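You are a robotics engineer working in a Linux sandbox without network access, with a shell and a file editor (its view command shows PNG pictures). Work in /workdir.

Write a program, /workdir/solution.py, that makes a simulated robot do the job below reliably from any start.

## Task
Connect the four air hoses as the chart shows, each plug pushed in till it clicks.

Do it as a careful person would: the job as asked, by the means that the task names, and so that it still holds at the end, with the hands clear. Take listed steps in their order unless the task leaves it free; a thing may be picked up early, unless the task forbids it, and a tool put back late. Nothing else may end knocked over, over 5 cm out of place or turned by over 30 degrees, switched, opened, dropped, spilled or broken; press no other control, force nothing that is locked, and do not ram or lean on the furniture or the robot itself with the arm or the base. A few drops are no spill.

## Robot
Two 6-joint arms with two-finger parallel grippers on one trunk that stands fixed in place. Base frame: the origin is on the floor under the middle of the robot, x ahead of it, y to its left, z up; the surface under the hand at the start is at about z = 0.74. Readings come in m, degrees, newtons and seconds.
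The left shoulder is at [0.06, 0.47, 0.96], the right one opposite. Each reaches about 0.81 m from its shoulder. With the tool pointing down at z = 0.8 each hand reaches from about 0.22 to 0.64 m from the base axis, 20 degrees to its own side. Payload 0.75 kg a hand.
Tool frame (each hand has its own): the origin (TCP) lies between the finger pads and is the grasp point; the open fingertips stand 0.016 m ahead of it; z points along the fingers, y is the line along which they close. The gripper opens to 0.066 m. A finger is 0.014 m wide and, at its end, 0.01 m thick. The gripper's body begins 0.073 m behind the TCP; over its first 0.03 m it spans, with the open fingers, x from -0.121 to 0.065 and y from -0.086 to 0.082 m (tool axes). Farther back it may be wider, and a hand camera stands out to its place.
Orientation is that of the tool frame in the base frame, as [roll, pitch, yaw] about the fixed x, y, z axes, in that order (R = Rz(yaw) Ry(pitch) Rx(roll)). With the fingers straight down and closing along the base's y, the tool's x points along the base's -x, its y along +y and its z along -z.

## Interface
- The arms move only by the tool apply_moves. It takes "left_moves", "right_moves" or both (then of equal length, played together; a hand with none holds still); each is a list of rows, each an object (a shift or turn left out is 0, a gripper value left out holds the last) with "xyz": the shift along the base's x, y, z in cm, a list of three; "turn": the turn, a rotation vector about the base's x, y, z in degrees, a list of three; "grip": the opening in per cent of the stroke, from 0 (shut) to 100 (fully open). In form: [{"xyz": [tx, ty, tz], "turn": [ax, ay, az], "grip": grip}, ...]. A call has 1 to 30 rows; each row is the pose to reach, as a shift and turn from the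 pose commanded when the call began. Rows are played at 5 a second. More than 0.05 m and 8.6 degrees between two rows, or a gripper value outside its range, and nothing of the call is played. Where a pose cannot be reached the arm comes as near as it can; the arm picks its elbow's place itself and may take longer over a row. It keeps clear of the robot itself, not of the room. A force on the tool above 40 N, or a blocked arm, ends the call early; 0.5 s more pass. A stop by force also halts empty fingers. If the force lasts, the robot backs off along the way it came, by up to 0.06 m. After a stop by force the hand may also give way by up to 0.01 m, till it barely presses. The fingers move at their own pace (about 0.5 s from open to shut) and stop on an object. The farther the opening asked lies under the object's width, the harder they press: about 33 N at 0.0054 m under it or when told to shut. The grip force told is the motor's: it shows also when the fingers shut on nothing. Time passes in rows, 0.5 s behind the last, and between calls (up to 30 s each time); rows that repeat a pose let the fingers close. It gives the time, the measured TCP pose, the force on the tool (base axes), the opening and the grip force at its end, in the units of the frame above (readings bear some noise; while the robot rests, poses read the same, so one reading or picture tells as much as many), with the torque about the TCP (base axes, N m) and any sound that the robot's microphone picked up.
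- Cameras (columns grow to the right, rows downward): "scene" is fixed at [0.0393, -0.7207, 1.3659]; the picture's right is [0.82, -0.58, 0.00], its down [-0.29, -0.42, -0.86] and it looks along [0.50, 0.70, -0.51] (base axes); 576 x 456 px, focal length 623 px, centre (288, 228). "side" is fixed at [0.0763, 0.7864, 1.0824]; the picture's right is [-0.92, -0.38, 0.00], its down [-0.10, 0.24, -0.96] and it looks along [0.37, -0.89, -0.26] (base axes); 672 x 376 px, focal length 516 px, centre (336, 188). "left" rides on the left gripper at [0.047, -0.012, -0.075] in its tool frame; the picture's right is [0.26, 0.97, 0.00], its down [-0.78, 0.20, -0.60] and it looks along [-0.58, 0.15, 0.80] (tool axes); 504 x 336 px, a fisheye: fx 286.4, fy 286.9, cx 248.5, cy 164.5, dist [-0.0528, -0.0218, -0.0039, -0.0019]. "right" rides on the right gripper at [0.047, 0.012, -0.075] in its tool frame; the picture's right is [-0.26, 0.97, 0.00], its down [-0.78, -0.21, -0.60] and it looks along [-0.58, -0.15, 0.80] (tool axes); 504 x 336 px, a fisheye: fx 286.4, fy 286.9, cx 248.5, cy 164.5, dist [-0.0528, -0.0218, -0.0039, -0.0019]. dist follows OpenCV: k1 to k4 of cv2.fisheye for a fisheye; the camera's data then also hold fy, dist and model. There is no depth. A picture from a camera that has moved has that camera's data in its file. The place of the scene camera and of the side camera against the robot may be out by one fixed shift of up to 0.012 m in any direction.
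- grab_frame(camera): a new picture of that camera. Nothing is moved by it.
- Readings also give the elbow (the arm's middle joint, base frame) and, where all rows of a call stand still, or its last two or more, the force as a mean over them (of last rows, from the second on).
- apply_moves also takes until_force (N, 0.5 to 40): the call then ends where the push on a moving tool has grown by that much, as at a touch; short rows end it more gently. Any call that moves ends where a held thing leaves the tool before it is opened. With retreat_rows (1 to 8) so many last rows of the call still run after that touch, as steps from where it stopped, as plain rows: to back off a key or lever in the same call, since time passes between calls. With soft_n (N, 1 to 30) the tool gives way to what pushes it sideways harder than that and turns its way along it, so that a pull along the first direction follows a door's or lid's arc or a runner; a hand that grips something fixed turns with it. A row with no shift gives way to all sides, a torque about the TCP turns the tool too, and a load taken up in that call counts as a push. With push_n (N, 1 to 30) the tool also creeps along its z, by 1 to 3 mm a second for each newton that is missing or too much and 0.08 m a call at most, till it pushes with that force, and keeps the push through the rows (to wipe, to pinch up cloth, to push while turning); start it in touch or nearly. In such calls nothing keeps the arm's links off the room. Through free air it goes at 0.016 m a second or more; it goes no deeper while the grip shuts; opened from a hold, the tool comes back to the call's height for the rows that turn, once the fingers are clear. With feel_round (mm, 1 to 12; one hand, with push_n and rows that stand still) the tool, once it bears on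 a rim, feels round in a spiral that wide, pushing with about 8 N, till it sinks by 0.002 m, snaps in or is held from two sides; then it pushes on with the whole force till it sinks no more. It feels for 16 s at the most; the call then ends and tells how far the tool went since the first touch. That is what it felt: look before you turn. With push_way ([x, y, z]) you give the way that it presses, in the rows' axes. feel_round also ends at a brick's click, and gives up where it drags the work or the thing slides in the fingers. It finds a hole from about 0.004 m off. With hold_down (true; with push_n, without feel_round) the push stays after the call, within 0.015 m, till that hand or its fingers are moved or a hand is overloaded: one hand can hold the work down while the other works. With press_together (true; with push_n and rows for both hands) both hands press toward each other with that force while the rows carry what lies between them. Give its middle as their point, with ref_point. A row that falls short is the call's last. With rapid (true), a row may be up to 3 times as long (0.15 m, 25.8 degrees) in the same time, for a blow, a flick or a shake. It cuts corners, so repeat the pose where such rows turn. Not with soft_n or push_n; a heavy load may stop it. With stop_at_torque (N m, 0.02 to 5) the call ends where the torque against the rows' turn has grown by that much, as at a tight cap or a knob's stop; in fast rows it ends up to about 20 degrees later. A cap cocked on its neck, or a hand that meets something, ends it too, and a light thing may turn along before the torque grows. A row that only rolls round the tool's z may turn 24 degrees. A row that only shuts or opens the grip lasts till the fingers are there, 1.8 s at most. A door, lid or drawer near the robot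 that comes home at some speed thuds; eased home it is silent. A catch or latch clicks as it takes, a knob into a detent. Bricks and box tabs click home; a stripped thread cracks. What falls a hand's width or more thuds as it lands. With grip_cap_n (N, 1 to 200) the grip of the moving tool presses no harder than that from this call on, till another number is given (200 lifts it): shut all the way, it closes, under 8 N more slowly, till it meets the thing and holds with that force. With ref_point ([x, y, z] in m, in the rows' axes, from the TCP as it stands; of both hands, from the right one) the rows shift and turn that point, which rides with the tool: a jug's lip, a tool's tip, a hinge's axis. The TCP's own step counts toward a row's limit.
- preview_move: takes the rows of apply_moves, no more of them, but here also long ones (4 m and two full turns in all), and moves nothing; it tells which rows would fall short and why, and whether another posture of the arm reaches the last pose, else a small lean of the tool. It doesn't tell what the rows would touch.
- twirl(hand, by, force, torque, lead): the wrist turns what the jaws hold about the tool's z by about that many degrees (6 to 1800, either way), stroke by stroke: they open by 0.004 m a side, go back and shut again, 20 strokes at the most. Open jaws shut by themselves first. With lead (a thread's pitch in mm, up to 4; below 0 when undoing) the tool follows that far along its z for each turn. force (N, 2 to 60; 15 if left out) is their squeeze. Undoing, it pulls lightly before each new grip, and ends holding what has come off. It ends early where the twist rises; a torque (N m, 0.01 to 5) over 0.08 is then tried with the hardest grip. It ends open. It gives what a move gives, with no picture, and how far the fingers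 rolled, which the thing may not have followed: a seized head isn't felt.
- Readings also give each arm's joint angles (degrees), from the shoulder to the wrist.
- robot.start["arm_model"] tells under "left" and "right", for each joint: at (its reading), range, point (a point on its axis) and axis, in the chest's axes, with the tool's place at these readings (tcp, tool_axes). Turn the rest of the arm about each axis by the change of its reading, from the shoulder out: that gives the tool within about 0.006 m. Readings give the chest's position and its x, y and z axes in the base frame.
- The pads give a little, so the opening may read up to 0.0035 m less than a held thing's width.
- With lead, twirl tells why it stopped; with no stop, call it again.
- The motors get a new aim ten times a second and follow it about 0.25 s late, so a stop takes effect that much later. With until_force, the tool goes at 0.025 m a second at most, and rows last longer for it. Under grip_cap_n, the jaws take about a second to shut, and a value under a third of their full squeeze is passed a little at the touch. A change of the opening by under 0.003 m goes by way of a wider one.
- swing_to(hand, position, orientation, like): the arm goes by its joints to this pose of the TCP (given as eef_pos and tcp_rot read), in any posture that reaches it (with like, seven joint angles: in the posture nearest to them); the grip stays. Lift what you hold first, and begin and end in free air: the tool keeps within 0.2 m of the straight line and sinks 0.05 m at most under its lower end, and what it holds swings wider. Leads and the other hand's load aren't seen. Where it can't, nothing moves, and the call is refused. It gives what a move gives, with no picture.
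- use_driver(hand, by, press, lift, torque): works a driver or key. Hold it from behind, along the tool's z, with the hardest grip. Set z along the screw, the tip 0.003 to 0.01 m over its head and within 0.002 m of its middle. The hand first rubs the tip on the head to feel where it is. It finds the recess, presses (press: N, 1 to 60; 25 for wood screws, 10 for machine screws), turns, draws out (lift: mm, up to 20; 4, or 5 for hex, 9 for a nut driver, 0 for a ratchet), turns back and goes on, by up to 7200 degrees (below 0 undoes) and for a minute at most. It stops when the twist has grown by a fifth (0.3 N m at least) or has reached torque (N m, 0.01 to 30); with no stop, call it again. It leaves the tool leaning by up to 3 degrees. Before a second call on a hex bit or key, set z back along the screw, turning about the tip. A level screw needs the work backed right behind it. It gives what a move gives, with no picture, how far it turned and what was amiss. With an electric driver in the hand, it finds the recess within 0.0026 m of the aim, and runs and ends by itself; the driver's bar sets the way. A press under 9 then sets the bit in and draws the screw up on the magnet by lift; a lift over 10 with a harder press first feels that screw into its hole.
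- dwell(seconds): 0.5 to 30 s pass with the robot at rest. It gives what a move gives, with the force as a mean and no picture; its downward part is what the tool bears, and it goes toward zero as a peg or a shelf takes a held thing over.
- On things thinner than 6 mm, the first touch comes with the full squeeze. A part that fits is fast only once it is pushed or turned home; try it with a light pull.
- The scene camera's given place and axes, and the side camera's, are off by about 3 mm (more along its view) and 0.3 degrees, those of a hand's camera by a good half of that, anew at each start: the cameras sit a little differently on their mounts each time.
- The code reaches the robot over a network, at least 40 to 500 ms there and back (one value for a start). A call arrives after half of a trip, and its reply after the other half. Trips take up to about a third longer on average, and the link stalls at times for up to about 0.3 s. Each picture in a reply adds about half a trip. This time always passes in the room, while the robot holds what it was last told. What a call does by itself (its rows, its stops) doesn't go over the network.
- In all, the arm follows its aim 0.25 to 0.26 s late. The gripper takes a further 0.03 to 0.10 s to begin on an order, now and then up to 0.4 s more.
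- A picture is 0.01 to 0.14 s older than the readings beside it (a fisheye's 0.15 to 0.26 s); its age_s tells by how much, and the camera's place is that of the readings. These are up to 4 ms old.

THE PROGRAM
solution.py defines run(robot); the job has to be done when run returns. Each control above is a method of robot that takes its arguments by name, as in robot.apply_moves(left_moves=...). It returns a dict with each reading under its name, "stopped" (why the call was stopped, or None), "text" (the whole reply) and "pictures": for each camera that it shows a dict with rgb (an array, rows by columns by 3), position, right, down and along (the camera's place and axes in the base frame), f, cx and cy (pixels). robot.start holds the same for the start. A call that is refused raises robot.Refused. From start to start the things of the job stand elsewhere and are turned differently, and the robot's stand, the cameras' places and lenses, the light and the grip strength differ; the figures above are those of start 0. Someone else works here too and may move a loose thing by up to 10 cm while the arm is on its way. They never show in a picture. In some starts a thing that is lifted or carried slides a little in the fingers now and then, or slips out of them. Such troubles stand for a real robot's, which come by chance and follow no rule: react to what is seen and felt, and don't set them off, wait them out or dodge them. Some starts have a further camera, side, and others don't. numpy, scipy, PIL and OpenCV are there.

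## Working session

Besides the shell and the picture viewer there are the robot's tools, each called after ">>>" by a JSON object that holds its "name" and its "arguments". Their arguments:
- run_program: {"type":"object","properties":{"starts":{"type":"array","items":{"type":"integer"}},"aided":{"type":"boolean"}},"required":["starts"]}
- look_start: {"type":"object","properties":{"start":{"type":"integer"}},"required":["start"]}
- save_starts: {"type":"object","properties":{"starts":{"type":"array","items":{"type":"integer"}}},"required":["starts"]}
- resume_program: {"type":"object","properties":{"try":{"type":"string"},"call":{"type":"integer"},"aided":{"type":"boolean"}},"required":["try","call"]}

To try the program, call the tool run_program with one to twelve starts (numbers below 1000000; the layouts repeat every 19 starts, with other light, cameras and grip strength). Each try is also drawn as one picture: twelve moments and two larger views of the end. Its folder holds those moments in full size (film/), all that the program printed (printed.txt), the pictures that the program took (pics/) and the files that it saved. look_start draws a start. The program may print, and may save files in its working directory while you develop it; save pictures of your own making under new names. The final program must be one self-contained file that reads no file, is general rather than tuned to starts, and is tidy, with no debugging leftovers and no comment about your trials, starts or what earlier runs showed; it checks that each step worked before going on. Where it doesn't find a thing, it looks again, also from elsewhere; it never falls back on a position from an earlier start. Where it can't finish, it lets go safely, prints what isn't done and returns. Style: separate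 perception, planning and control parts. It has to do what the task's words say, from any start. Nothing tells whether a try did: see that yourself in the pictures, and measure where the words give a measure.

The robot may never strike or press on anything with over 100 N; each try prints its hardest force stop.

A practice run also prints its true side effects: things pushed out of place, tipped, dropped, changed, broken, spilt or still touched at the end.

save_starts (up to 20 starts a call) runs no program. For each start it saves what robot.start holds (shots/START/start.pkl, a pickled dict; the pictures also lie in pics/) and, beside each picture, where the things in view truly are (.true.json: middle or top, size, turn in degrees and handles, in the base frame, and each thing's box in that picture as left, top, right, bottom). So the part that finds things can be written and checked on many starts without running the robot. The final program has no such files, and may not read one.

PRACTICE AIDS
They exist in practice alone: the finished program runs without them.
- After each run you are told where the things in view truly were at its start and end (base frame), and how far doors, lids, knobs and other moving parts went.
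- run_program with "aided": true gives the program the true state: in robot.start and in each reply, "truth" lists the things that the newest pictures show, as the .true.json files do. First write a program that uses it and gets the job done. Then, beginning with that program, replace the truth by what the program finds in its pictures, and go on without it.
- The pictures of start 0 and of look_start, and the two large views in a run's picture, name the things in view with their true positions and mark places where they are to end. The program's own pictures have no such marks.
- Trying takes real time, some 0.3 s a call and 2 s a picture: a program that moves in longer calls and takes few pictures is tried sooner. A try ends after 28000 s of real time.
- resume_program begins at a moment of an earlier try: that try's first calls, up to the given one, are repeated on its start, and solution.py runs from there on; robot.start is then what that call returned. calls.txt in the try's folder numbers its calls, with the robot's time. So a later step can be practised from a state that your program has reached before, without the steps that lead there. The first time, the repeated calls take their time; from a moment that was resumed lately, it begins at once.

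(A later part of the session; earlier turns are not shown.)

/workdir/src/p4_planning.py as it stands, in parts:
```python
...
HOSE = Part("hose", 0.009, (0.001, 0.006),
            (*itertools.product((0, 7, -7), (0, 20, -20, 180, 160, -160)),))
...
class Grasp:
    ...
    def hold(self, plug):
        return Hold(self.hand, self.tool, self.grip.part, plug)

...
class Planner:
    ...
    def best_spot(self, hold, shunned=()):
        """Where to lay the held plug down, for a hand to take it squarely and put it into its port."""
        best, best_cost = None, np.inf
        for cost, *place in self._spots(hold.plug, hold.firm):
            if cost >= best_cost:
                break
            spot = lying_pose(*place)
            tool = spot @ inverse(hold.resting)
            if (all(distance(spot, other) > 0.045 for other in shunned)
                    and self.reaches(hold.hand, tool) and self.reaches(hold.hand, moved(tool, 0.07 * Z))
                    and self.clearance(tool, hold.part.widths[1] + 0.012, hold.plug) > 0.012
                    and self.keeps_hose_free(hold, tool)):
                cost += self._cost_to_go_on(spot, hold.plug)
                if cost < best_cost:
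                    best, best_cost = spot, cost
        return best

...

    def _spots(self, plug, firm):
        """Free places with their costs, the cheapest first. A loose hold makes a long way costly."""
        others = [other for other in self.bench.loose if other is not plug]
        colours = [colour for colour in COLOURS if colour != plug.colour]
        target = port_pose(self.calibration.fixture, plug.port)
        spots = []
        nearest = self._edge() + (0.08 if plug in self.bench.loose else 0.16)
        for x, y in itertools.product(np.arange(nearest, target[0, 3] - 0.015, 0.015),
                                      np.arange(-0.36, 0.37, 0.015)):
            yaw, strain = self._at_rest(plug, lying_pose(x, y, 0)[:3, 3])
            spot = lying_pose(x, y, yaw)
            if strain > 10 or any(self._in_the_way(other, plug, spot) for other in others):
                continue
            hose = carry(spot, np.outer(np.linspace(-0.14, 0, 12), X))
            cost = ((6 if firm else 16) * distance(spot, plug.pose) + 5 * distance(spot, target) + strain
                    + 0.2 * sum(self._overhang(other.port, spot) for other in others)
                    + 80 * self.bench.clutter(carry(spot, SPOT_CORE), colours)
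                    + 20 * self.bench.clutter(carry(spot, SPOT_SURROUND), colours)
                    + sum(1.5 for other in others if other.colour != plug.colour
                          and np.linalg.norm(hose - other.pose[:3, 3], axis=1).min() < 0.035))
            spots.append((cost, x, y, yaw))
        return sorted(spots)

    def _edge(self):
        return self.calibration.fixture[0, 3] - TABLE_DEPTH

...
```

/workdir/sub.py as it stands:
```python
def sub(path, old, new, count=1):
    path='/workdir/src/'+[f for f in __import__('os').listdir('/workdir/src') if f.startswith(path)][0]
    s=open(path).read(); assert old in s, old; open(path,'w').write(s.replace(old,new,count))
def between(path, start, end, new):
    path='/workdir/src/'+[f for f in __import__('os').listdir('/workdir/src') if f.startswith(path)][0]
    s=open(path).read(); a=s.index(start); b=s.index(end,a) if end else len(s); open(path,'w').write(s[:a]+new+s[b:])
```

```bash
cd /workdir && cat src/p6_job.py; cat src/dev.py; cat build.sh
```

```text
# ======================================================================================
# Job
# ======================================================================================

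OVERVIEWS = ((0.33, 0.05, 0.94, 0, 36), (0.33, -0.04, 0.94, 0, 30), (0.33, 0.15, 0.94, 0, 36),
             (0.37, 0.05, 0.93, 0, 32), (0.3, 0.05, 0.92, 0, 42))
LOOK_OUTS = (Hands.PARKED, (0.34, 0.2, 0.95, -85, 0), (0.34, 0.12, 0.95, 80, 0),
             (0.34, 0.3, 0.95, 80, 0), (0.24, 0.12, 0.98, 0, -5), (0.25, 0.3, 0.97, 0, -5),
             (0.26, 0.02, 0.96, 0, 0), (0.32, 0.06, 0.94, 0, 12), (0.32, 0.2, 0.94, 0, 12),
             (0.32, 0.34, 0.94, 0, 12))
HOME_DEPTH = NIPPLE_LENGTH - 0.003
MOST_STEPS = 40


def calibration_poses(hand, fixture):
    """Poses that show the fixture's face from near by and from several sides."""
    side = SIDE[hand]
    for back, y, z, yaw, lean, roll in ((0.15, 0.14, 0.93, 0, 32, 0), (0.11, 0.12, 0.86, 30, 30, 0),
                                        (0.12, 0.1, 0.85, -75, 25, 15), (0.09, 0.17, 0.85, -40, 25, -10),
                                        (0.08, 0.06, 0.84, 0, 30, -15), (0.09, 0.27, 0.84, 0, 32, 5)):
        place = (fixture[0, 3] - back, side * max(0.02, y + side * fixture[1, 3]), z)
        yield frame(tool_axes(*np.radians([side * yaw, lean, side * roll])), place)


class Job:
    def __init__(self, robot):
        self.link = Link(robot)
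        start = robot.start
        chest = frame(nearest_rotation(np.array(start["chest axes"]).T), start["chest position"])
        chains = {hand: Chain(start["arm_model"][hand], chest) for hand in HANDS}
        mounts = {}
        for hand in HANDS:
            data = start["pictures"][hand]
            axes = nearest_rotation(np.array([data["right"], data["down"], data["along"]]).T)
            mounts[hand] = inverse(self.link.read_pose(hand)) @ frame(axes, data["position"])
        self.calibration, self.chart, self.bench = Calibration(chains, mounts), Chart(), Bench()
        self.planner = Planner(self.calibration, self.bench)
        self.eyes = Eyes(self.link, self.calibration, self.chart, self.bench)
        self.hands = Hands(self.link, self.calibration, self.planner, self.eyes)
        self.pressed_again, self.tugged = [], []

    # --- looking ---

    def stand(self, hand, pose):
        """The arm, brought to this pose with open fingers; None if it doesn't get there."""
        arm = self.hands.arms[hand]
        twist = twist_between(arm.tool, pose)
        if np.linalg.norm(twist[:3]) < 0.02 and np.linalg.norm(twist[3:]) < 0.15:
            return arm
        if self._is_free(hand, pose) and attempt(
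                lambda: self.hands.go(self.hands.take_turn(hand), pose, FULL_OPENING)):
            return arm
        return None

    def _is_free(self, hand, pose):
        return self.planner.reaches(hand, pose) and self.planner.clearance(pose, FULL_OPENING) > 0.025

    def look_from(self, hand, pose, **reading):
        arm = self.stand(hand, pose)
        if arm:
            self.eyes.look(arm, **reading)

    def _views(self, places):
        views = [(hand, look_out(hand, *place)) for hand in HANDS for place in places]
        return [view for view in views if self._is_free(*view)]

    def _face_views(self, *stands):
        """Views toward the fixture from all along it; a stand is distance, height and lean."""
        return self._views([(self.calibration.fixture[0, 3] - back, y, z, yaw, lean)
                            for back, z, lean in stands
                            for y in np.arange(-0.08, 0.4, 0.04) for yaw in (0, -20)])

    def _take_best(self, views, worth):
        """Take out the view whose picture is worth the most, less the effort of getting there."""
        def promise(view):
            hand, pose = view
            other = self.hands.arms[other_hand(hand)]
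            effort = distance(self.hands.arms[hand].tool, pose)
            if effort > 0.02:
                effort += distance(other.tool, look_out(other.hand, *Hands.PARKED))
            return worth(self.eyes.imagine(hand, pose)) - effort

        return views.pop(np.argmax([promise(view) for view in views]))

    def calibrate(self, hand):
        """Look at the fixture from several sides; returns whether it was seen often enough."""
        for place in OVERVIEWS:
            self.look_from(hand, look_out(hand, *place), plates=True, rows=True)
            if self.calibration.count(hand):
                break
        for _ in range(2):
            for pose in calibration_poses(hand, self.calibration.fixture):
                if self.calibration.count(hand):
                    self.look_from(hand, pose, plates=True)
            if self.calibration.count(hand) >= 4:
                return True
        return False

    def read_chart(self):
        """The wiring, after as many looks at chart and plates as it takes; None if it stays unsure."""
        views = self._face_views((0.1, 0.86, 32), (0.16, 0.99, 38), (0.16, 1.06, 38))
        for _ in range(14):
            if self.chart.wiring():
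                break
            fixture = self.calibration.fixture
            view = self._take_best(views, self.chart.worth_of_pictures(fixture))
            self.look_from(*view, plates=True, rows=True)
        return self.chart.wiring()

    def survey(self, most_views):
        """Look over the table until all loose plugs are seen."""
        views = self._views(LOOK_OUTS)
        for _ in range(min(most_views, len(views))):
            if self.bench.accounted_for():
                return
            self.look_from(*self._take_best(views, self.bench.worth_of_pictures(self.calibration.fixture)))

    def inspect(self, colours):
        """Look at all of these ports and note which of them hold their plugs."""
        views, unseen = self._face_views((0.1, 0.89, 26)), dict(colours)
        for _ in range(8):
            if not unseen:
                return
            arm = self.stand(*self._take_best(views, lambda picture: sum(
                shows_port(picture, self.calibration.fixture, port) for port in unseen)))
            for port in self.check_ports(arm, unseen) if arm else ():
                del unseen[port]

    def check_ports(self, arm, colours):
        """Note which of these ports hold their plugs; returns the ports that were in view.

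        A plug that sits short of home, or wasn't heard to click, is pushed again.
        """
        depths = self.eyes.look_at_ports(arm, colours)
        for port, depth in depths.items():
            self.bench.home.pop(port, None)
            if depth is None:
                self.hands.clicked.discard(port)
            elif depth > HOME_DEPTH and port in self.hands.clicked or self.pressed_again.count(port) > 2:
                self.bench.seat(port, colours[port])
            else:
                self.press_again(Plug(colours[port], port_pose(self.calibration.fixture, port, depth),
                                      1.5, 0.0, port))
        return list(depths)

    # --- working ---

    def work(self, step):
        """Take a plug and put it into its port or, if this hand can't, lay it down for a better grasp."""
        arm, plug = self.hands.arms[step.grasp.hand], step.plug
        worked = attempt(lambda: self._plug_in(arm, step))
        self.planner.note(step, not worked, self.free_hand(arm))
        self.bench.disturb()
        if distance(arm.tool, port_pose(self.calibration.fixture, plug.port)) < 0.07:
            self.check_ports(arm, {plug.port: plug.colour})

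    def _plug_in(self, arm, step):
        self.hands.pick(step)
        if self.hands.insert(arm, step.grasp.direct):
            self.bench.seat(step.plug.port, step.plug.colour)
        elif step.grasp.direct or arm.hold.doubtful:
            raise Setback(f"the {step.plug.colour} plug can't be put in as it is held")

    def press_again(self, plug):
        self.pressed_again.append(plug.port)
        attempt(lambda: self.hands.press_seated(plug))
        if any([self.free_hand(arm) for arm in self.hands.arms.values()]):
            self.bench.loose.append(plug)
        else:
            self.bench.seat(plug.port, plug.colour)

    def free_hand(self, arm):
        """Open the hand and draw it back; returns whether it first had to lay a plug down."""
        laid_down = self.hands.set_aside(arm)
        if not laid_down:
            attempt(lambda: self.hands.let_go(arm))
        return laid_down

    def last_resort(self, wiring, colours):
        """Look everything over; a step for what is still to do, if need be a tug at its hose, or None."""
        self.inspect(colours)
        self.bench.disturb()
        self.survey(2 * len(LOOK_OUTS))
        step = self.planner.next_step(wiring)
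        for port in sorted(set(colours) - set(self.bench.home), key=self.tugged.count):
            if step is None and self.tugged.count(port) < 3:
                self.tugged.append(port)
                step = self.planner.tug(colours[port], port)
        return step

    def connect(self, wiring):
        """Work plug by plug until an inspection finds all of them home, or nothing more can be done."""
        colours = {port: colour for colour, ports in wiring.items() for port in ports}
        for _ in range(MOST_STEPS):
            self.survey(4)
            step = self.planner.next_step(wiring) or self.last_resort(wiring, colours)
            if step is None:
                break
            self.work(step)
        for port, colour in colours.items():
            if port not in self.bench.home:
                print(f"Not done: a {colour} plug isn't in port {port + 1} from the left.")
            elif port not in self.hands.clicked:
                print(f"Not sure: the {colour} plug in port {port + 1} from the left wasn't heard to click.")

    def run(self):
        unready = [hand for hand in HANDS if not self.calibrate(hand)]
        if not all(self.calibrate(hand) for hand in unready):
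            print("Not done: no hose is connected, as the valve block and the devices weren't found.")
        elif not self.read_chart():
            print("Not done: no hose is connected, as the chart couldn't be read.")
        else:
            self.connect(self.chart.wiring())
        for hand in HANDS:
            attempt(lambda: self.hands.park(hand))


def run(robot):
    Job(robot).run()


# ---- development wrapper (not part of the final program) ----
import pickle, time, traceback, builtins
np.set_printoptions(precision=2, suppress=True, linewidth=200)
_CAP = 1200
LOG = []; _OUT = []; _SUM = []; _STATE = []
def _n(): return len(LOG) - 1
def _log(*a): _OUT.append(' '.join(map(str, a)))
def print(*a): _log('!!', *a); _SUM.append('#%d ' % _n() + ' '.join(map(str, a)).replace('Setback: the ', '!').replace('stopped in row', 'row')[:70])
class _Rec:
    def __init__(s, r): s._r = r; s.start = r.start; s.Refused = r.Refused; LOG.append(('start', {}, r.start))
    def __getattr__(s, k):
        f = getattr(s._r, k)
        def g(**a):
            if LOG[-1][2].get('time_s', 0) > _CAP and k == 'apply_moves': raise SystemError('time cap')
            try: r = f(**a)
            except s.Refused as e: _log('REFUSED', k, e); raise
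            LOG.append((k, a, r))
            for l in r['text'].splitlines():
                if l.startswith('heard'): _log('      #%d' % _n(), l)
            return r
        return g
def _pose(T):
    return '(%.4f %.4f %.4f) yaw %.1f pitch %.1f' % (*T[:3, 3], np.degrees(heading(T)), np.degrees(np.arcsin(T[2, 0])))
def _wrap(cls, name, after=None, before=None):
    f = getattr(cls, name); static = isinstance(cls.__dict__[name], staticmethod)
    def g(*a, **k):
        if before: before(*a, **k)
        t = time.process_time(); r = f(*a, **k)
        _CPU[name] = _CPU.get(name, 0) + time.process_time() - t
        if after: after(r, *a, **k)
        return r
    setattr(cls, name, staticmethod(g) if static else g)
_CPU = {}
def _follow(r, s, path, *a, **k):
    g = s.calibration.tool(s.hand, path[-1])
    _log('      #%d %s t=%.0f' % (_n(), s.hand[0], s.link.readings['time_s']), s.tool[:3, 3] * 1000, 'miss', (s.tool - g)[:3, 3] * 1000, 'bias', np.degrees(s.bias), 'F', s.force, 'w', s.opening)
_wrap(Arm, 'follow', _follow)
_wrap(Arm, 'press', lambda r, s, *st: _log('      #%d press %.0f' % (_n(), np.linalg.norm(st[-1][1])), 'miss', (s.tool - st[-1][0])[:3, 3] * 1000, np.degrees(twist_between(st[-1][0], s.tool)[3:]), 'lack', np.degrees(s.aim - s.joints), 'F', s.force, 'w', s.opening))
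_wrap(Arm, 'grip', lambda r, s, o: _log('      #%d grip' % _n(), o, s.opening, 'F', s.force, _pose(s.tool)))
def _loc(r, s, arm, *a, **k):
    c = s.calibration
    _log('    #%d locate' % _n(), arm.hand, None if r is None else twist_between(c.fixture, r) * ([1000] * 3 + [57.3] * 3), _pose(c.fixture), np.degrees(c.offsets(arm.hand)))
_wrap(Eyes, 'locate', _loc)
def _plugs(r): return '; '.join('%s%s %.3f %.3f %.3f %.0f l%.1f' % (p.colour[0], '' if p.port is None else p.port, *p.pose[:3, 3], np.degrees(heading(p.pose)), p.lead) for p in r)
_wrap(Eyes, 'look', lambda r, s, arm, **k: _log('    #%d plugs' % _n(), _plugs(r), ('chart', s.chart.pose[:2, 3], len(s.chart.labels)) if k else ''))
def _pic(r, s, arm): _STATE.append(dict(n=_n(), hand=arm.hand, camera=r.camera, tool=r.tool, opening=arm.opening, fixture=s.calibration.fixture, home=dict(s.bench.home), hold=arm.hold and arm.hold.pose, values=s.calibration.values, loose=[(p.colour, p.pose, p.port) for p in s.bench.loose]))
_wrap(Eyes, 'picture', _pic)
_wrap(Eyes, 'look_at_held', lambda r, s, arm: _log('    #%d held' % _n(), arm.hold.pose[:3, 3] * 1000, 'lean %.1f yaw %.1f' % (np.degrees(np.arctan2(arm.hold.pose[2, 0], -arm.hold.pose[0, 0])), np.degrees(arm.hold.pose[1, 0])), 'firm', arm.hold.firm, 'w', arm.opening))
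_wrap(Eyes, 'look_at_ports', lambda r, s, arm, c: _log('    #%d PORTS' % _n(), {p: d and round(d * 1000, 1) for p, d in r.items()}))
def _g(g): return '%s %s %.3f %s cost %.1f direct %d' % (g.hand, g.grip.part.name, g.grip.opening, g.angles, g.cost, g.direct)
def _step(r, s, *w):
    _log('STEP #%d' % _n(), r and (r.plug.colour, r.plug.port, _pose(r.plug.pose), _g(r.grasp))); _log('   known', _plugs(s.bench.loose), 'stale', [p.port for p in s.bench.loose if p not in s.bench.fresh])
    if r: _SUM.append('%s%d%s%s' % (r.plug.colour[0], r.plug.port, r.grasp.hand[0].upper(), {SIDES: '', ENDS: '-ends', HOSE: '-hose'}[r.grasp.grip.part]))
_wrap(Planner, 'next_step', _step); _wrap(Planner, 'tug', _step, lambda s, *a: print('TUG', a))
_wrap(Planner, 'best_spot'); _wrap(Planner, 'best_grasp'); _wrap(Job, 'survey'); _wrap(Planner, 'route')
_wrap(Hands, '_regard', lambda r, s, arm, st, b: _log('  REGARD', _g(st.grasp), _pose(st.plug.pose), 'grip', _pose(st.grasp.grip.pose)))
_wrap(Hands, '_lay_down', None, lambda s, arm, spot: (_log('  LAY', _pose(spot), 'doubtful', arm.hold.doubtful), _SUM.append('back' if arm.hold.doubtful else 'lay')))
_wrap(Hands, '_sight', lambda r, s, arm, a: _log('  SIGHT', r and (r.tip(arm.tool) * 1000, round(np.degrees(r.roll)))))
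_wrap(Hands, '_enter', lambda r, s, arm, a, n: (_log('  ENTER', a.entered(arm.tool), a.tip(arm.tool) * 1000, 'nudge', n * 1000), a.entered(arm.tool) or _SUM.append('miss')))
_wrap(Hands, '_latch', lambda r, s, arm, a: (_log('  PUSH', r, a.tip(arm.tool) * 1000), _SUM.append('ok' if a.port in s.clicked else 'NOCLICK')))
_wrap(Hands, '_sticks', lambda r, arm, a: print('pull', r, a.tip(arm.tool) * 1000))
_wrap(Hands, 'press_seated', None, lambda s, p: print('press_seated', p.port, _pose(p.pose)))
_wrap(Job, 'read_chart', lambda r, s: (_log('CHART #%d' % _n(), r, '\n', np.hstack([s.chart._likeness(sp, ports) for sp, ports, _ in s.chart.COLUMNS])), _SUM.append('chart#%d' % _n() + ('' if r == {'yellow': (2, 6), 'green': (3, 7), 'blue': (4, 0), 'red': (5, 1)} else ' WRONG'))))
_wrap(Job, 'inspect', None, lambda s, c: (_log('INSPECT #%d' % _n()), _SUM.append('inspect')))
_wrap(Job, '_take_best')
_run = run
def run(robot):
    try: _run(_Rec(robot))
    except Exception: print(traceback.format_exc()[-300:]); _log(traceback.format_exc())
    finally:
        _log('cpu', {k: round(v) for k, v in _CPU.items()})
        open('log.txt', 'w').write('\n'.join(_OUT) + '\n'); builtins.print(' '.join(_SUM)[-700:], 't=%.0f' % max(r.get('time_s', 0) for _, _, r in LOG))
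        pickle.dump(_STATE, open('state.pkl', 'wb'))
        pickle.dump([(k, a, dict(r, pictures={c: {n: v for n, v in p.items() if n != 'rgb'} for c, p in r['pictures'].items()})) for k, a, r in LOG], open('log.pkl', 'wb'))
#!/bin/bash
cd /workdir/src
if [ "$1" = final ]; then cat p?_*.py > ../solution.py; else cat p?_*.py dev.py > ../solution.py; fi
python3 -m py_compile ../solution.py && wc -l ../solution.py
```

```bash
cd /workdir && cat src/p0_geometry.py
```

```text
"""Connects four air hoses between a valve block and four devices, as the hose chart shows.

Geometry    frames, arm kinematics and the measures of plugs, fixture and gripper
Perception  finds fixture, chart and plugs in the hand cameras and calibrates the arms on the way
Planning    chooses the next plug, the arm, the grasp and, where needed, a place to hand it over
Control     moves the soft arms precisely, picks, lays down and inserts plugs
Job         repeats look, plan and act until every plug is seen to be home

Lengths are in metres, angles in radians unless a name says otherwise, poses are 4 x 4 matrices.
"""
import functools
import itertools
from dataclasses import dataclass, replace

import cv2
import numpy as np
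from scipy.ndimage import map_coordinates
from scipy.optimize import linear_sum_assignment
from scipy.spatial.transform import Rotation

# ======================================================================================
# Geometry
# ======================================================================================

HANDS = ("left", "right")
SIDE = {"left": 1, "right": -1}
COLOURS = ("red", "yellow", "green", "blue")
X, Y, Z = np.eye(3)

TABLE_Z = 0.74
TABLE_DEPTH = 0.285  # From the fixture's face to the table's near edge.

# Plug frame: origin in the middle of the eight-sided barrel, x toward the nipple.
BARREL_RADIUS = 0.008
BARREL_HALF = 0.014
PLUG_TIP = 0.028
PLUG_TAIL = -0.022
NIPPLE_LENGTH = PLUG_TIP - BARREL_HALF
HOSE_LENGTH = 0.45
HOSE_RADIUS = 0.0025

# Fixture frame: origin on the common face, in the middle of the row of ports; x points inward.
PORT_HEIGHT = 0.04
PORT_Y = np.array([0.285, 0.172, 0.066, 0.022, -0.022, -0.066, -0.172, -0.285])
VALVE_PORTS = (2, 3, 4, 5)
DEVICE_PORTS = (0, 1, 6, 7)
RING_RADII = (0.0104, 0.00655, 0.0042)
NUMBER_PLATE = (0.00975, 0.0172, 0.0372)
NAME_PLATE = (0.0289, 0.0193, 0.0364)
FIXTURE_BOXES = np.array(
    [[(0.0, -0.088, -0.04), (0.045, 0.088, 0.04)], [(0.005, -0.082, 0.04), (0.04, 0.082, 0.07)],
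     [(0.011, -0.337, -0.04), (0.035, 0.337, -0.034)]]
    + [[(0.0, y - 0.03, -0.04), (0.045, y + 0.03, 0.04)] for y in PORT_Y[list(DEVICE_PORTS)]]
    + [[(front, PORT_Y[port] - half, 0.04), (0.042, PORT_Y[port] + half, top)]
       for port, front, half, top in ((0, 0.002, 0.02, 0.082), (1, 0.008, 0.028, 0.108),
                                      (6, 0.002, 0.02, 0.082), (7, 0.01, 0.012, 0.087))])

# Tool frame: sections of a finger as (z, half width in x, thickness in y).
FINGER_SECTIONS = ((0.016, 0.007, 0.01), (-0.012, 0.014, 0.014), (-0.032, 0.022, 0.025),
                   (-0.05, 0.028, 0.029), (-0.073, 0.021, 0.029))
HAND_BOXES = np.array([[(-0.02, -0.08, -0.099), (0.02, 0.08, -0.073)],
                       [(-0.042, -0.021, -0.135), (0.01, 0.021, -0.099)],
                       [(-0.121, -0.021, -0.137), (-0.068, 0.021, -0.095)],
                       [(0.04, -0.035, -0.095), (0.065, 0.035, -0.072)],
                       [(-0.04, -0.04, -0.22), (0.04, 0.04, -0.135)]])
FULL_OPENING = 0.066


def other_hand(hand):
    return HANDS[1 - HANDS.index(hand)]


def turn(axis, angle):
    return cv2.Rodrigues(np.asarray(axis, float) * angle)[0]


def frame(rotation=np.eye(3), position=(0, 0, 0)):
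    pose = np.eye(4)
    pose[:3, :3], pose[:3, 3] = rotation, position
    return pose


def inverse(pose):
    return frame(pose[:3, :3].T, -pose[:3, :3].T @ pose[:3, 3])


def carry(pose, points):
    return np.asarray(points) @ pose[:3, :3].T + pose[:3, 3]


def moved(pose, shift):
    """The pose shifted along the axes that it is given in."""
    return frame(pose[:3, :3], pose[:3, 3] + shift)


def twisted(pose, twist):
    """The pose shifted and turned (rotation vector) along its own axes."""
    return pose @ frame(turn(twist[3:6], 1.0), twist[:3])


def twist_between(first, second):
    step = inverse(first) @ second
    return np.r_[step[:3, 3], Rotation.from_matrix(step[:3, :3]).as_rotvec()]


def distance(first, second):
    return np.linalg.norm(first[:3, 3] - second[:3, 3])


def heading(pose):
    return np.arctan2(pose[1, 0], pose[0, 0])


def unit(vectors):
    return vectors / np.linalg.norm(vectors, axis=-1, keepdims=True)


def nearest_rotation(matrix):
    left, _, right = np.linalg.svd(matrix)
    return left @ right


def angle_about(axis, first, second):
    return np.arctan2(np.linalg.det([axis, first, second]),
                      first @ second - (axis @ first) * (axis @ second))


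def tool_axes(yaw, lean, roll=0.0):
    """Fingers down, leaning toward the heading yaw, the hand rolled about that heading."""
    return turn(Z, yaw) @ turn(X, roll) @ turn(Y, -lean) @ np.diag([-1.0, 1.0, -1.0])


def lying_pose(x, y, yaw, radius=BARREL_RADIUS):
    """A plug, or a piece of hose, that lies flat on the table."""
    return frame(turn(Z, yaw), (x, y, TABLE_Z + radius))


def flattened(pose, radius=BARREL_RADIUS):
    return lying_pose(*pose[:2, 3], heading(pose), radius)


def ahead_of(pose, length):
    """The pose shifted along its own x."""
    return moved(pose, length * pose[:3, 0])


def reversed_pose(pose):
    return pose @ frame(turn(Z, np.pi))


def port_pose(fixture, port, depth=NIPPLE_LENGTH, roll=0.0):
    """A plug on a port's axis, its tip this deep behind the face."""
    return fixture @ frame(turn(X, roll), (depth - PLUG_TIP, PORT_Y[port], 0))


def held_pose(axis, place):
    """The pose in the tool's frame of a plug with this axis, its z on the side of the wrist."""
    across = unit(np.cross(axis, Z))
    return frame(np.c_[axis, across, np.cross(axis, across)], place)


def squared(held):
    """A plug's pose in the tool's frame as the flat pads leave it: in their middle plane."""
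    return held_pose(unit(held[:3, 0] * (1, 0, 1)), held[:3, 3] * (1, 0, 1))


def prism(radius, start, end):
    """The corners of an eight-sided rod along x."""
    angles = np.pi / 8 + np.arange(8) * np.pi / 4
    ring = np.c_[np.zeros(8), np.cos(angles), np.sin(angles)] * radius / np.cos(np.pi / 8)
    return np.vstack([ring + start * X, ring + end * X])


BARREL = prism(BARREL_RADIUS, -BARREL_HALF, BARREL_HALF)
NIPPLE = prism(0.004, BARREL_HALF, PLUG_TIP)
PLUG_POINTS = np.vstack([BARREL, NIPPLE])


def finger_sections(opening, side):
    """The four corners of each cross-section of one finger, from the tip back."""
    return np.array([[(x * half, side * (opening / 2 + y * thick), z)
                      for x, y in ((1, 0), (1, 1), (-1, 1), (-1, 0))]
                     for z, half, thick in FINGER_SECTIONS])


class Chain:
    """Kinematics of a six-joint arm with a spherical wrist."""

    JOINTS = [0, 1, 3, 4, 5, 6]

    def __init__(self, model, chest):
        angles = np.radians(model["at"])[self.JOINTS]
        self.limits = np.radians(model["range"])[self.JOINTS]
        self.axes = unit(np.array(model["axis"])[self.JOINTS]) @ chest[:3, :3].T
        self.points = carry(chest, np.array(model["point"])[self.JOINTS])
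        self.tool = chest @ frame(nearest_rotation(np.array(model["tool_axes"]).T), model["tcp"])
        self.ahead = turn(self.axes[0], -angles[0]) @ (self.points[4] - self.points[1])
        self.tool, self.axes, self.points = self.posture(-angles)
        self.wrist = carry(inverse(self.tool), self.points[4])

    def posture(self, angles):
        """The tool's pose, and each joint's axis and a point on it."""
        rotation, shift, axes, points = np.eye(3), np.zeros(3), [], []
        for axis, point, angle in zip(self.axes, self.points, angles):
            axes.append(rotation @ axis)
            points.append(rotation @ point + shift)
            rotation = rotation @ turn(axis, angle)
            shift = points[-1] - rotation @ point
        return frame(rotation, shift) @ self.tool, np.array(axes), np.array(points)

    def forward(self, angles):
        return self.posture(angles)[0]

    def torques(self, angles, force):
        """The joint torques with which the tool exerts this force."""
        tool, axes, points = self.posture(angles)
        return np.cross(axes, tool[:3, 3] - points) @ force

    def holding_torques(self, angles):
        """The joint torques that bear the weight of upper arm, forearm and hand."""
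        tool, axes, points = self.posture(angles)
        parts = (((points[1] + points[2]) / 2, 7.8, 2), ((points[2] + points[4]) / 2, 8.8, 4),
                 (carry(tool, (0, 0, -0.11)), 8.8, 6))
        return sum(weight * np.cross(axes, middle - points)[:, 2] * (np.arange(6) < joints)
                   for middle, weight, joints in parts)

    def solve(self, pose):
        """Joint angles for a tool pose, elbow up and wrist bent down; stretched if out of reach."""
        axes, points = self.axes, self.points
        reach = carry(pose, self.wrist) - points[1]
        upper, fore = points[2] - points[1], points[4] - points[2]
        cosine = ((reach @ reach - upper @ upper - fore @ fore)
                  / (2 * np.linalg.norm(upper) * np.linalg.norm(fore)))
        elbow = np.arccos(np.clip(cosine, -1, 1)) - angle_about(axes[2], upper, fore)
        waist = angle_about(axes[0], self.ahead, reach)
        shoulder = angle_about(axes[1], upper + turn(axes[2], elbow) @ fore,
                               turn(axes[0], -waist) @ reach)
        arm = turn(axes[0], waist) @ turn(axes[1], shoulder) @ turn(axes[2], elbow)
        rest = arm.T @ pose[:3, :3] @ self.tool[:3, :3].T
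        bend = np.arccos(np.clip(axes[5] @ rest @ axes[5], -1, 1))
        forearm = angle_about(axes[3], turn(axes[4], bend) @ axes[5], rest @ axes[5])
        rest = (turn(axes[3], forearm) @ turn(axes[4], bend)).T @ rest
        spin = angle_about(axes[5], axes[4], rest @ axes[4])
        return np.array([waist, shoulder, elbow, forearm, bend, spin])
```

```bash
cd /workdir && cat src/p2_plugs.py
```

```text
# --- plugs ----------------------------------------------------------------------------

@dataclass(eq=False)
class Plug:
    """A loose plug. lead is the evidence that its pose's x points at the nipple."""
    colour: str
    pose: np.ndarray
    lead: float
    seen_from: float
    port: int = None


def near_metal(picture, pose):
    """Corners round the nipple or ferrule, whichever is on the camera's side of the barrel."""
    end = np.sign(carry(inverse(pose), picture.camera[:3, 3])[0])
    return carry(pose, prism(0.0048, end * BARREL_HALF, end * 0.03))


def barrel_outline(picture, colour, visible):
    """The outline of a barrel, for fit_outline; visible(points, pixels) tells what may be used."""
    def outline(pose):
        corners = picture.project(carry(pose, BARREL))
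        hull = cv2.convexHull(corners.astype(np.float32), returnPoints=False).ravel()
        points, normals = [], []
        for first, second in zip(hull, np.roll(hull, -1)):
            edge = corners[second] - corners[first]
            count = int(np.linalg.norm(edge) / 2.2 + 0.3)
            normal = unit(edge[::-1] * (1, -1))
            normal *= np.sign(normal @ (corners[first] - corners.mean(axis=0)))
            for share in (np.arange(count) + 0.75) / (count + 0.5):
                points.append(BARREL[first] + share * (BARREL[second] - BARREL[first]))
                normals.append(normal)
        points, normals = np.reshape(points, (-1, 3)), np.reshape(normals, (-1, 2))
        pixels = picture.project(carry(pose, points))
        metal = picture.silhouette(near_metal(picture, pose))
        keep = visible(carry(pose, points), pixels + 1.5 * normals) & (sample(metal * 1.0, pixels) < 0.5)
        return points[keep], normals[keep], np.full(keep.sum(), colour)
    return outline


def match_barrel(picture, evidence, poses, leeway):
    """Of barrels that share a middle, the one that best covers the evidence, shifted by up to
    leeway pixels: its pose, the pixel of its middle and the share that it covers."""
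    middle = picture.project(poses[0][:3, 3])
    outlines = [picture.project(carry(pose, BARREL)) - middle for pose in poses]
    rim = max(2, round(picture.size_at(poses[0][:3, 3], 0.003)))
    half = int(np.abs(outlines).max()) + rim + 1
    size = 2 * (half + leeway) + 1
    shift = np.float32([[1, 0, half + leeway - middle[0]], [0, 1, half + leeway - middle[1]]])
    patch = cv2.warpAffine(evidence, shift, (size, size))
    best = (None, None, -np.inf)
    for pose, outline in zip(poses, outlines):
        inside = fill_hull(np.zeros((2 * half + 1,) * 2, np.uint8), outline + half) > 0
        metal = fill_hull(np.zeros((2 * half + 1,) * 2, np.uint8),
                          picture.project(near_metal(picture, pose)) - middle + half) > 0
        template = ((1.5 * inside - 0.5 * grown(inside, rim)) * ~(metal & inside)).astype(np.float32)
        scores = cv2.matchTemplate(patch, template, cv2.TM_CCORR)
        _, score, _, place = cv2.minMaxLoc(scores)
        if score > best[2]:
            best, area = (pose, middle + np.array(place) - leeway, score), (template > 0).sum()
    return best[0], best[1], best[2] / area


def colour_evidence(picture, colour):
    """1 where the colour shows, -1 where it doesn't, 0 where that can't be told."""
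    unsure = picture.hidden | picture.other_colours(colour)
    return np.where(unsure, 0, np.where(picture.masks[colour], 1, -1)).astype(np.float32)


def hose_lead(picture, colour, pose):
    """From -1 to 1: how much more hose shows behind the barrel than ahead of it."""
    barrel = picture.silhouette(carry(pose, BARREL))
    level = np.percentile(picture.layers[colour][barrel], 60)
    covered = grown(barrel, 2) * 1.0
    along, across = np.meshgrid(np.linspace(0.025, 0.042, 8), np.linspace(-1, 1, 9), indexing="ij")
    shares = []
    for end in (-1, 1):
        stub = np.dstack([end * along, across * (0.002 + 0.3 * (along - 0.025)), -0.15 * (along - 0.025)])
        pixels = picture.project(carry(pose, stub))
        seen = (picture.shows(pixels, 1) & (sample(covered, pixels) == 0)).all(axis=1)
        strength = np.clip((sample(picture.layers[colour], pixels).max(axis=1) / level - 0.12) / 0.25, 0, 1)
        shares.append(np.where(seen, strength, 0.5).mean())
    return shares[0] - shares[1]


FLAT_SPREAD = np.diag(np.r_[0.006, 0.006, 0.0012, 1e-4, np.radians([3, 15])] ** 2)
PROPPED_SPREAD = np.diag(np.r_[0.008, 0.008, 0.008, np.radians([8, 12, 15])] ** 2)


def fit_lying_plug(picture, colour, rough, radius, needed):
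    """A plug's pose near a rough one, flat on the table or else propped up on something;
    None unless the needed share of its outline is found."""
    outline = barrel_outline(picture, colour, lambda points, at: picture.shows(at, 2))
    reaches = (max(3, round(radius / 4)), 3, 2, 2)
    fit = fit_outline(picture, outline, rough, FLAT_SPREAD, reaches)
    if radius > 10 and not (fit and fit.support > 0.7):
        propped = fit_outline(picture, outline, rough, PROPPED_SPREAD, reaches[:1] + reaches)
        if (propped and -0.002 < propped.pose[2, 3] - rough[2, 3] < 0.02
                and propped.support > 0.1 + (fit.support if fit else 0)):
            fit = propped
    return fit.pose if fit and fit.support > needed and fit.edges > 3.3 * needed * radius else None


def find_lying_plugs(picture, colour, allowed, known):
    """The plugs of one colour on the table: where the allowed pixels show a thick patch of it,
    and at the known places, where a glint or a neighbour may hide part of a barrel."""
    level = TABLE_Z + BARREL_RADIUS
    evidence = colour_evidence(picture, colour)
    solid = picture.masks[colour] | (bridged(picture.masks[colour], 9) & picture.other_colours(colour))
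    thickness = cv2.distanceTransform((solid & allowed).astype(np.uint8), cv2.DIST_L2, 5)
    pixels = np.argwhere(thickness > 2.1)[:, ::-1]
    places = picture.on_level(pixels, level)
    fullness = thickness[pixels[:, 1], pixels[:, 0]] / picture.size_at(places, BARREL_RADIUS)
    plugs = []

    def examine(place, needed):
        radius = picture.size_at(place, BARREL_RADIUS)
        poses = [lying_pose(*place[:2], yaw) for yaw in np.radians(np.arange(0, 180, 10))]
        pose, middle, covered = match_barrel(picture, evidence, poses, int(1.5 * radius))
        pose = frame(pose[:3, :3], picture.on_level(middle, level))
        used = grown(picture.silhouette(carry(pose, BARREL)), 2)
        fullness[used[pixels[:, 1], pixels[:, 0]]] = 0
        pose = fit_lying_plug(picture, colour, pose, radius, needed) if covered > 0.5 else None
        if pose is not None and all(distance(pose, plug.pose) > 0.013 for plug in plugs):
            evidence[used] = 0
            lead = hose_lead(picture, colour, pose)
            plugs.append(Plug(colour, pose if lead >= 0 else reversed_pose(pose), abs(lead),
                              picture.range_to(pose[:3, 3])))

    for _ in range(8):
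        if not len(pixels) or fullness.max() < 0.47:
            break
        peak = np.minimum(fullness, 1.1).argmax()
        fullness[peak] = 0
        examine(places[peak], 0.6)
    for pose in known:
        if (picture.range_to(pose[:3, 3]) < 0.22 and picture.shows(picture.project(pose[:3, 3]))
                and all(distance(pose, plug.pose) > 0.013 for plug in plugs)):
            examine(pose[:3, 3], 0.4)
    return plugs


HELD_SPREAD = np.diag(np.r_[0.003, 0.0015, 0.003, np.radians([4, 8, 1.5])] ** 2)
BLUR_GROWTH = 1.013  # A barrel's outline shows this much too large, and so too near.


def fit_rolled_barrel(picture, colour, expected, spread, visible):
    """The best fit of a near barrel whose turn about its axis is unsure, or None."""
    level = np.median(picture.layers[colour][picture.silhouette(carry(expected, BARREL))])
    outline = barrel_outline(picture, colour, visible)
    best, needed = None, 0.5
    for roll in np.radians([0, 15, -15]):
        fit = fit_outline(picture, outline, expected @ frame(turn(X, roll)), spread, (7, 5, 3, 2, 2),
                          faintest=0.1 * level)
        if fit and fit.support > needed:
            best, needed = fit, fit.support + 0.04
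    return best


def find_held_plug(picture, colour, expected, opening):
    """The plug's pose in the tool's frame and whether it lies well between the pads; or None."""
    eye = carry(inverse(picture.tool), picture.camera[:3, 3])

    def visible(points, pixels):
        sight = carry(inverse(picture.tool), points) - eye
        share = (np.sign(eye[1]) * (opening / 2 - 0.001) - eye[1]) / (sight[:, 1] + 1e-9)
        x, _, z = (eye + share[:, None] * sight).T
        behind_finger = (share > 0) & (z < 0.0175) & (np.abs(x) < 0.0075 + 0.3 * (0.016 - z))
        return ~behind_finger & np.all((pixels > 2) & (pixels < np.array(picture.shape[::-1]) - 3), axis=1)

    poses = [picture.tool @ frame(turn(Y, pitch) @ expected[:3, :3], expected[:3, 3])
             for pitch in np.radians(np.arange(-40, 41, 8))]
    pose, middle, covered = match_barrel(picture, colour_evidence(picture, colour), poses, 35)
    if covered < 0.4:
        return None
    pose = frame(pose[:3, :3], picture.camera[:3, 3] + picture.rays(middle) * picture.range_to(pose[:3, 3]))
    fit = fit_rolled_barrel(picture, colour, pose, HELD_SPREAD, visible)
    held = inverse(picture.tool) @ (fit.pose if fit else pose)
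    axis, place = held[:3, 0], eye + BLUR_GROWTH * (held[:3, 3] - eye)
    firm = (fit is not None and opening < 0.0174 and abs(axis[1]) < 0.1
            and abs(place[0]) < 0.012 and place[2] < 0.017)
    return held_pose(axis, place), firm


SEATED_SPREAD = np.diag(np.r_[0.003, 0.0005, 0.0005, np.radians([6, 1.5, 1.5])] ** 2)


def shows_port(picture, fixture, port):
    """Whether a plug in this port would show near, whole and from the side."""
    pose = port_pose(fixture, port)
    sight = carry(inverse(pose), picture.camera[:3, 3])
    return (np.linalg.norm(sight) < 0.24 and abs(unit(sight)[0]) < 0.85
            and picture.shows(picture.project(carry(pose, BARREL))).mean() > 0.8)


def find_seated_plug(picture, colour, fixture, port):
    """How deep the tip of a plug of this colour is in the port, or None if there is none."""
    def coverage(depth):
        inside = picture.silhouette(carry(port_pose(fixture, port, depth), BARREL)) & ~picture.hidden
        return picture.masks[colour][inside].mean() if inside.any() else 0

    depth = max(np.arange(NIPPLE_LENGTH, 0, -0.002), key=coverage)
    if coverage(depth) < 0.5:
        return None
    fit = fit_rolled_barrel(picture, colour, port_pose(fixture, port, depth), SEATED_SPREAD,
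                            lambda points, pixels: picture.shows(pixels, 2))
    return carry(inverse(fixture) @ fit.pose, PLUG_TIP * X)[0] if fit else depth


class Bench:
    """What is known of the table: the loose plugs, the plugs that are home and where hoses lie."""

    CELL = 0.002
    CORNER = np.array([0.16, -0.6])

    def __init__(self):
        self.loose = []
        self.home = {}
        self.fresh = set()
        cells = np.dstack(np.mgrid[:250, :600])
        self.grid = np.dstack([self.CORNER + self.CELL * cells, np.full(cells.shape[:2], TABLE_Z + 0.003)])
        self.hoses = {colour: np.zeros(cells.shape[:2], bool) for colour in COLOURS}
        self.surveyed = np.zeros(cells.shape[:2], bool)

    def disturb(self):
        """Things may have moved: nothing counts as freshly seen any more."""
        self.fresh.clear()
        self.surveyed[:] = False

    def seat(self, port, colour):
        self.loose = [plug for plug in self.loose if plug.port != port]
        self.home[port] = colour

    def wanted(self, colour):
        return 2 - list(self.home.values()).count(colour)

    def accounted_for(self):
        """Whether every plug that isn't home has been seen since the last thing was moved."""
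        return all(sum(plug.colour == colour and plug in self.fresh for plug in self.loose)
                   >= self.wanted(colour) for colour in COLOURS)

    def worth_of_pictures(self, fixture):
        """A function that tells how much a picture would add about the loose plugs."""
        stale = [plug.pose[:3, 3] for plug in self.loose if plug not in self.fresh]
        missing = sum(map(self.wanted, COLOURS)) - len(self.loose)
        cells = self.grid[::8, ::8][~self.surveyed[::8, ::8]]
        cells = cells[(np.abs(cells[:, 0] - fixture[0, 3] + 0.15) < 0.15) & (np.abs(cells[:, 1]) < 0.45)]
        points = np.vstack([*stale, cells])
        weights = np.r_[np.ones(len(stale)), np.full(len(cells), (0.1 + missing) / 400)]
        return lambda picture: weights @ (picture.shows(picture.project(points), 14)
                                          & (picture.range_to(points) < 0.46))

    @staticmethod
    def _background(picture, fixture):
        """The pixels where the fixture or what lies beyond it shows."""
        pixels = np.dstack(np.mgrid[:picture.shape[0]:4, :picture.shape[1]:4][::-1])
        places = picture.on_level(pixels, TABLE_Z)
        beyond = (carry(inverse(fixture), places)[..., 0] > 0.05) | (picture.range_to(places) > 0.6)
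        beyond = cv2.resize(beyond.astype(np.uint8), picture.shape[::-1], interpolation=cv2.INTER_NEAREST)
        return fixture_silhouette(picture, fixture) | (beyond > 0)

    def update(self, picture, fixture):
        """Take in what a picture shows of the table; returns the plugs in it."""
        for port in self.home:
            picture.hidden |= picture.silhouette(carry(port_pose(fixture, port), 1.15 * BARREL))
        covered = picture.hidden | self._background(picture, fixture)
        found = [plug for colour in COLOURS if self.wanted(colour) for plug in find_lying_plugs(
            picture, colour, ~covered, [plug.pose for plug in self.loose if plug.colour == colour])]
        for plug in found + self.loose:
            picture.traces[plug.colour] &= ~grown(picture.silhouette(carry(plug.pose, 1.15 * BARREL)), 3)
        self._update_hoses(picture, covered)
        found = self._merge(found)
        self.fresh.update(found)
        self.loose = [plug for plug in self.loose if plug in found or not self._gone(picture, plug)]
        for colour in COLOURS:
            plugs = sorted((plug for plug in self.loose if plug.colour == colour),
                           key=lambda plug: (plug not in self.fresh, plug.seen_from))
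            self.loose = [plug for plug in self.loose if plug not in plugs[self.wanted(colour):]]
        return [plug for plug in found if plug in self.loose]

    def _merge(self, sightings):
        """The known plugs that the sightings belong to; the rest become known."""
        gaps = np.array([[min(0.03, distance(seen.pose, plug.pose) + (seen.colour != plug.colour))
                          for plug in self.loose] for seen in sightings]).reshape(len(sightings), len(self.loose))
        known = {row: self.loose[column] for row, column in zip(*linear_sum_assignment(gaps))
                 if gaps[row, column] < 0.03}
        for row, plug in known.items():
            seen = sightings[row]
            alike = plug.pose[:3, 0] @ seen.pose[:3, 0]
            lead = seen.lead + (np.sign(alike) * min(plug.lead, 1.5) if abs(alike) > 0.7 else 0)
            if not (plug in self.fresh and plug.seen_from < 0.7 * seen.seen_from and alike * lead > 0
                    and distance(plug.pose, seen.pose) < 0.01):
                plug.pose = seen.pose if lead >= 0 else reversed_pose(seen.pose)
                plug.seen_from = seen.seen_from
            plug.lead = abs(lead)
        self.loose += [seen for row, seen in enumerate(sightings) if row not in known]
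        return [known.get(row, seen) for row, seen in enumerate(sightings)]

    @staticmethod
    def _gone(picture, plug):
        """Whether the picture shows the plug's place, and too little of its colour there."""
        corners = carry(plug.pose, BARREL)
        if picture.range_to(plug.pose[:3, 3]) > 0.5 or not picture.shows(picture.project(corners)).all():
            return False
        return picture.masks[plug.colour][picture.silhouette(corners)].mean() < 0.3

    def _update_hoses(self, picture, covered):
        pixels = picture.project(self.grid)
        steep = picture.range_to(self.grid) < min(0.5, 2.4 * (picture.camera[2, 3] - TABLE_Z))
        seen = steep & picture.shows(pixels) & (picture.flattened(covered, self.grid) == 0)
        self.surveyed |= seen
        for colour in COLOURS:
            self.hoses[colour][seen] = picture.flattened(picture.traces[colour], self.grid)[seen] > 0.5

    def clutter(self, points, colours=COLOURS):
        """The share of these places on the table where a hose of these colours lies."""
        cells = np.round((points[:, :2] - self.CORNER) / self.CELL).astype(int)
        rows, columns = np.clip(cells, 0, np.array(self.grid.shape[:2]) - 1).T
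        return np.mean(np.any([self.hoses[colour][rows, columns] for colour in colours], axis=0))

    def hose_pieces(self, colour):
        """The poses of the straight pieces of a hose; x runs along it, one way or the other."""
        points, pieces = self.grid[self.hoses[colour]][:, :2], []
        for seed in points[::4]:
            near = points[np.linalg.norm(points - seed, axis=1) < 0.015]
            if len(near) < 15 or any(np.linalg.norm(seed - piece[:2, 3]) < 0.01 for piece in pieces):
                continue
            (across, along), axes = np.linalg.eigh(np.cov(near.T))
            if along > max(0.007 ** 2, 4 * across):
                pieces.append(lying_pose(*near.mean(axis=0), np.arctan2(*axes[::-1, 1]), HOSE_RADIUS))
        return pieces

    def hose_behind(self, plug):
        """The pieces of hose that lead up to a plug in a plain curve, with x toward it."""
        pieces = []
        for piece in self.hose_pieces(plug.colour):
            chord = carry(plug.pose, PLUG_TAIL * X) - piece[:3, 3]
            piece = piece if piece[:3, 0] @ chord > 0 else reversed_pose(piece)
            bend = angle_about(Z, plug.pose[:3, 0], chord)
            if (0.03 < np.linalg.norm(chord) < 0.1 and abs(bend) < 0.8
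                    and abs(angle_about(Z, plug.pose[:3, 0], piece[:3, 0]) - 1.5 * bend) < 0.45):
                pieces.append(piece)
        return pieces
```

```bash
cd /workdir && python3 - <<'E'
from sub import *
sub('p4', "for cost, *place in self._spots(hold.plug, hold.firm):", "for cost, *place in self._spots(hold):")
sub('p4', '''    def _spots(self, plug, firm):
        """Free places with their costs, the cheapest first. A loose hold makes a long way costly."""
        others''', '''    def _spots(self, hold):
        """Free places with their costs, the cheapest first. A loose hold makes a long way costly,
        and a plug that is led by its hose may swing, so it keeps well off the table's edge."""
        plug = hold.plug
        others''')
sub('p4', "nearest = self._edge() + (0.08 if plug in self.bench.loose else 0.16)", "nearest = self._edge() + (0.15 if hold.part is HOSE else 0.08)")
sub('p4', "cost = ((6 if firm else 16)", "cost = ((6 if hold.firm else 16)")
E
./build.sh
```

```text
2398 ../solution.py
```

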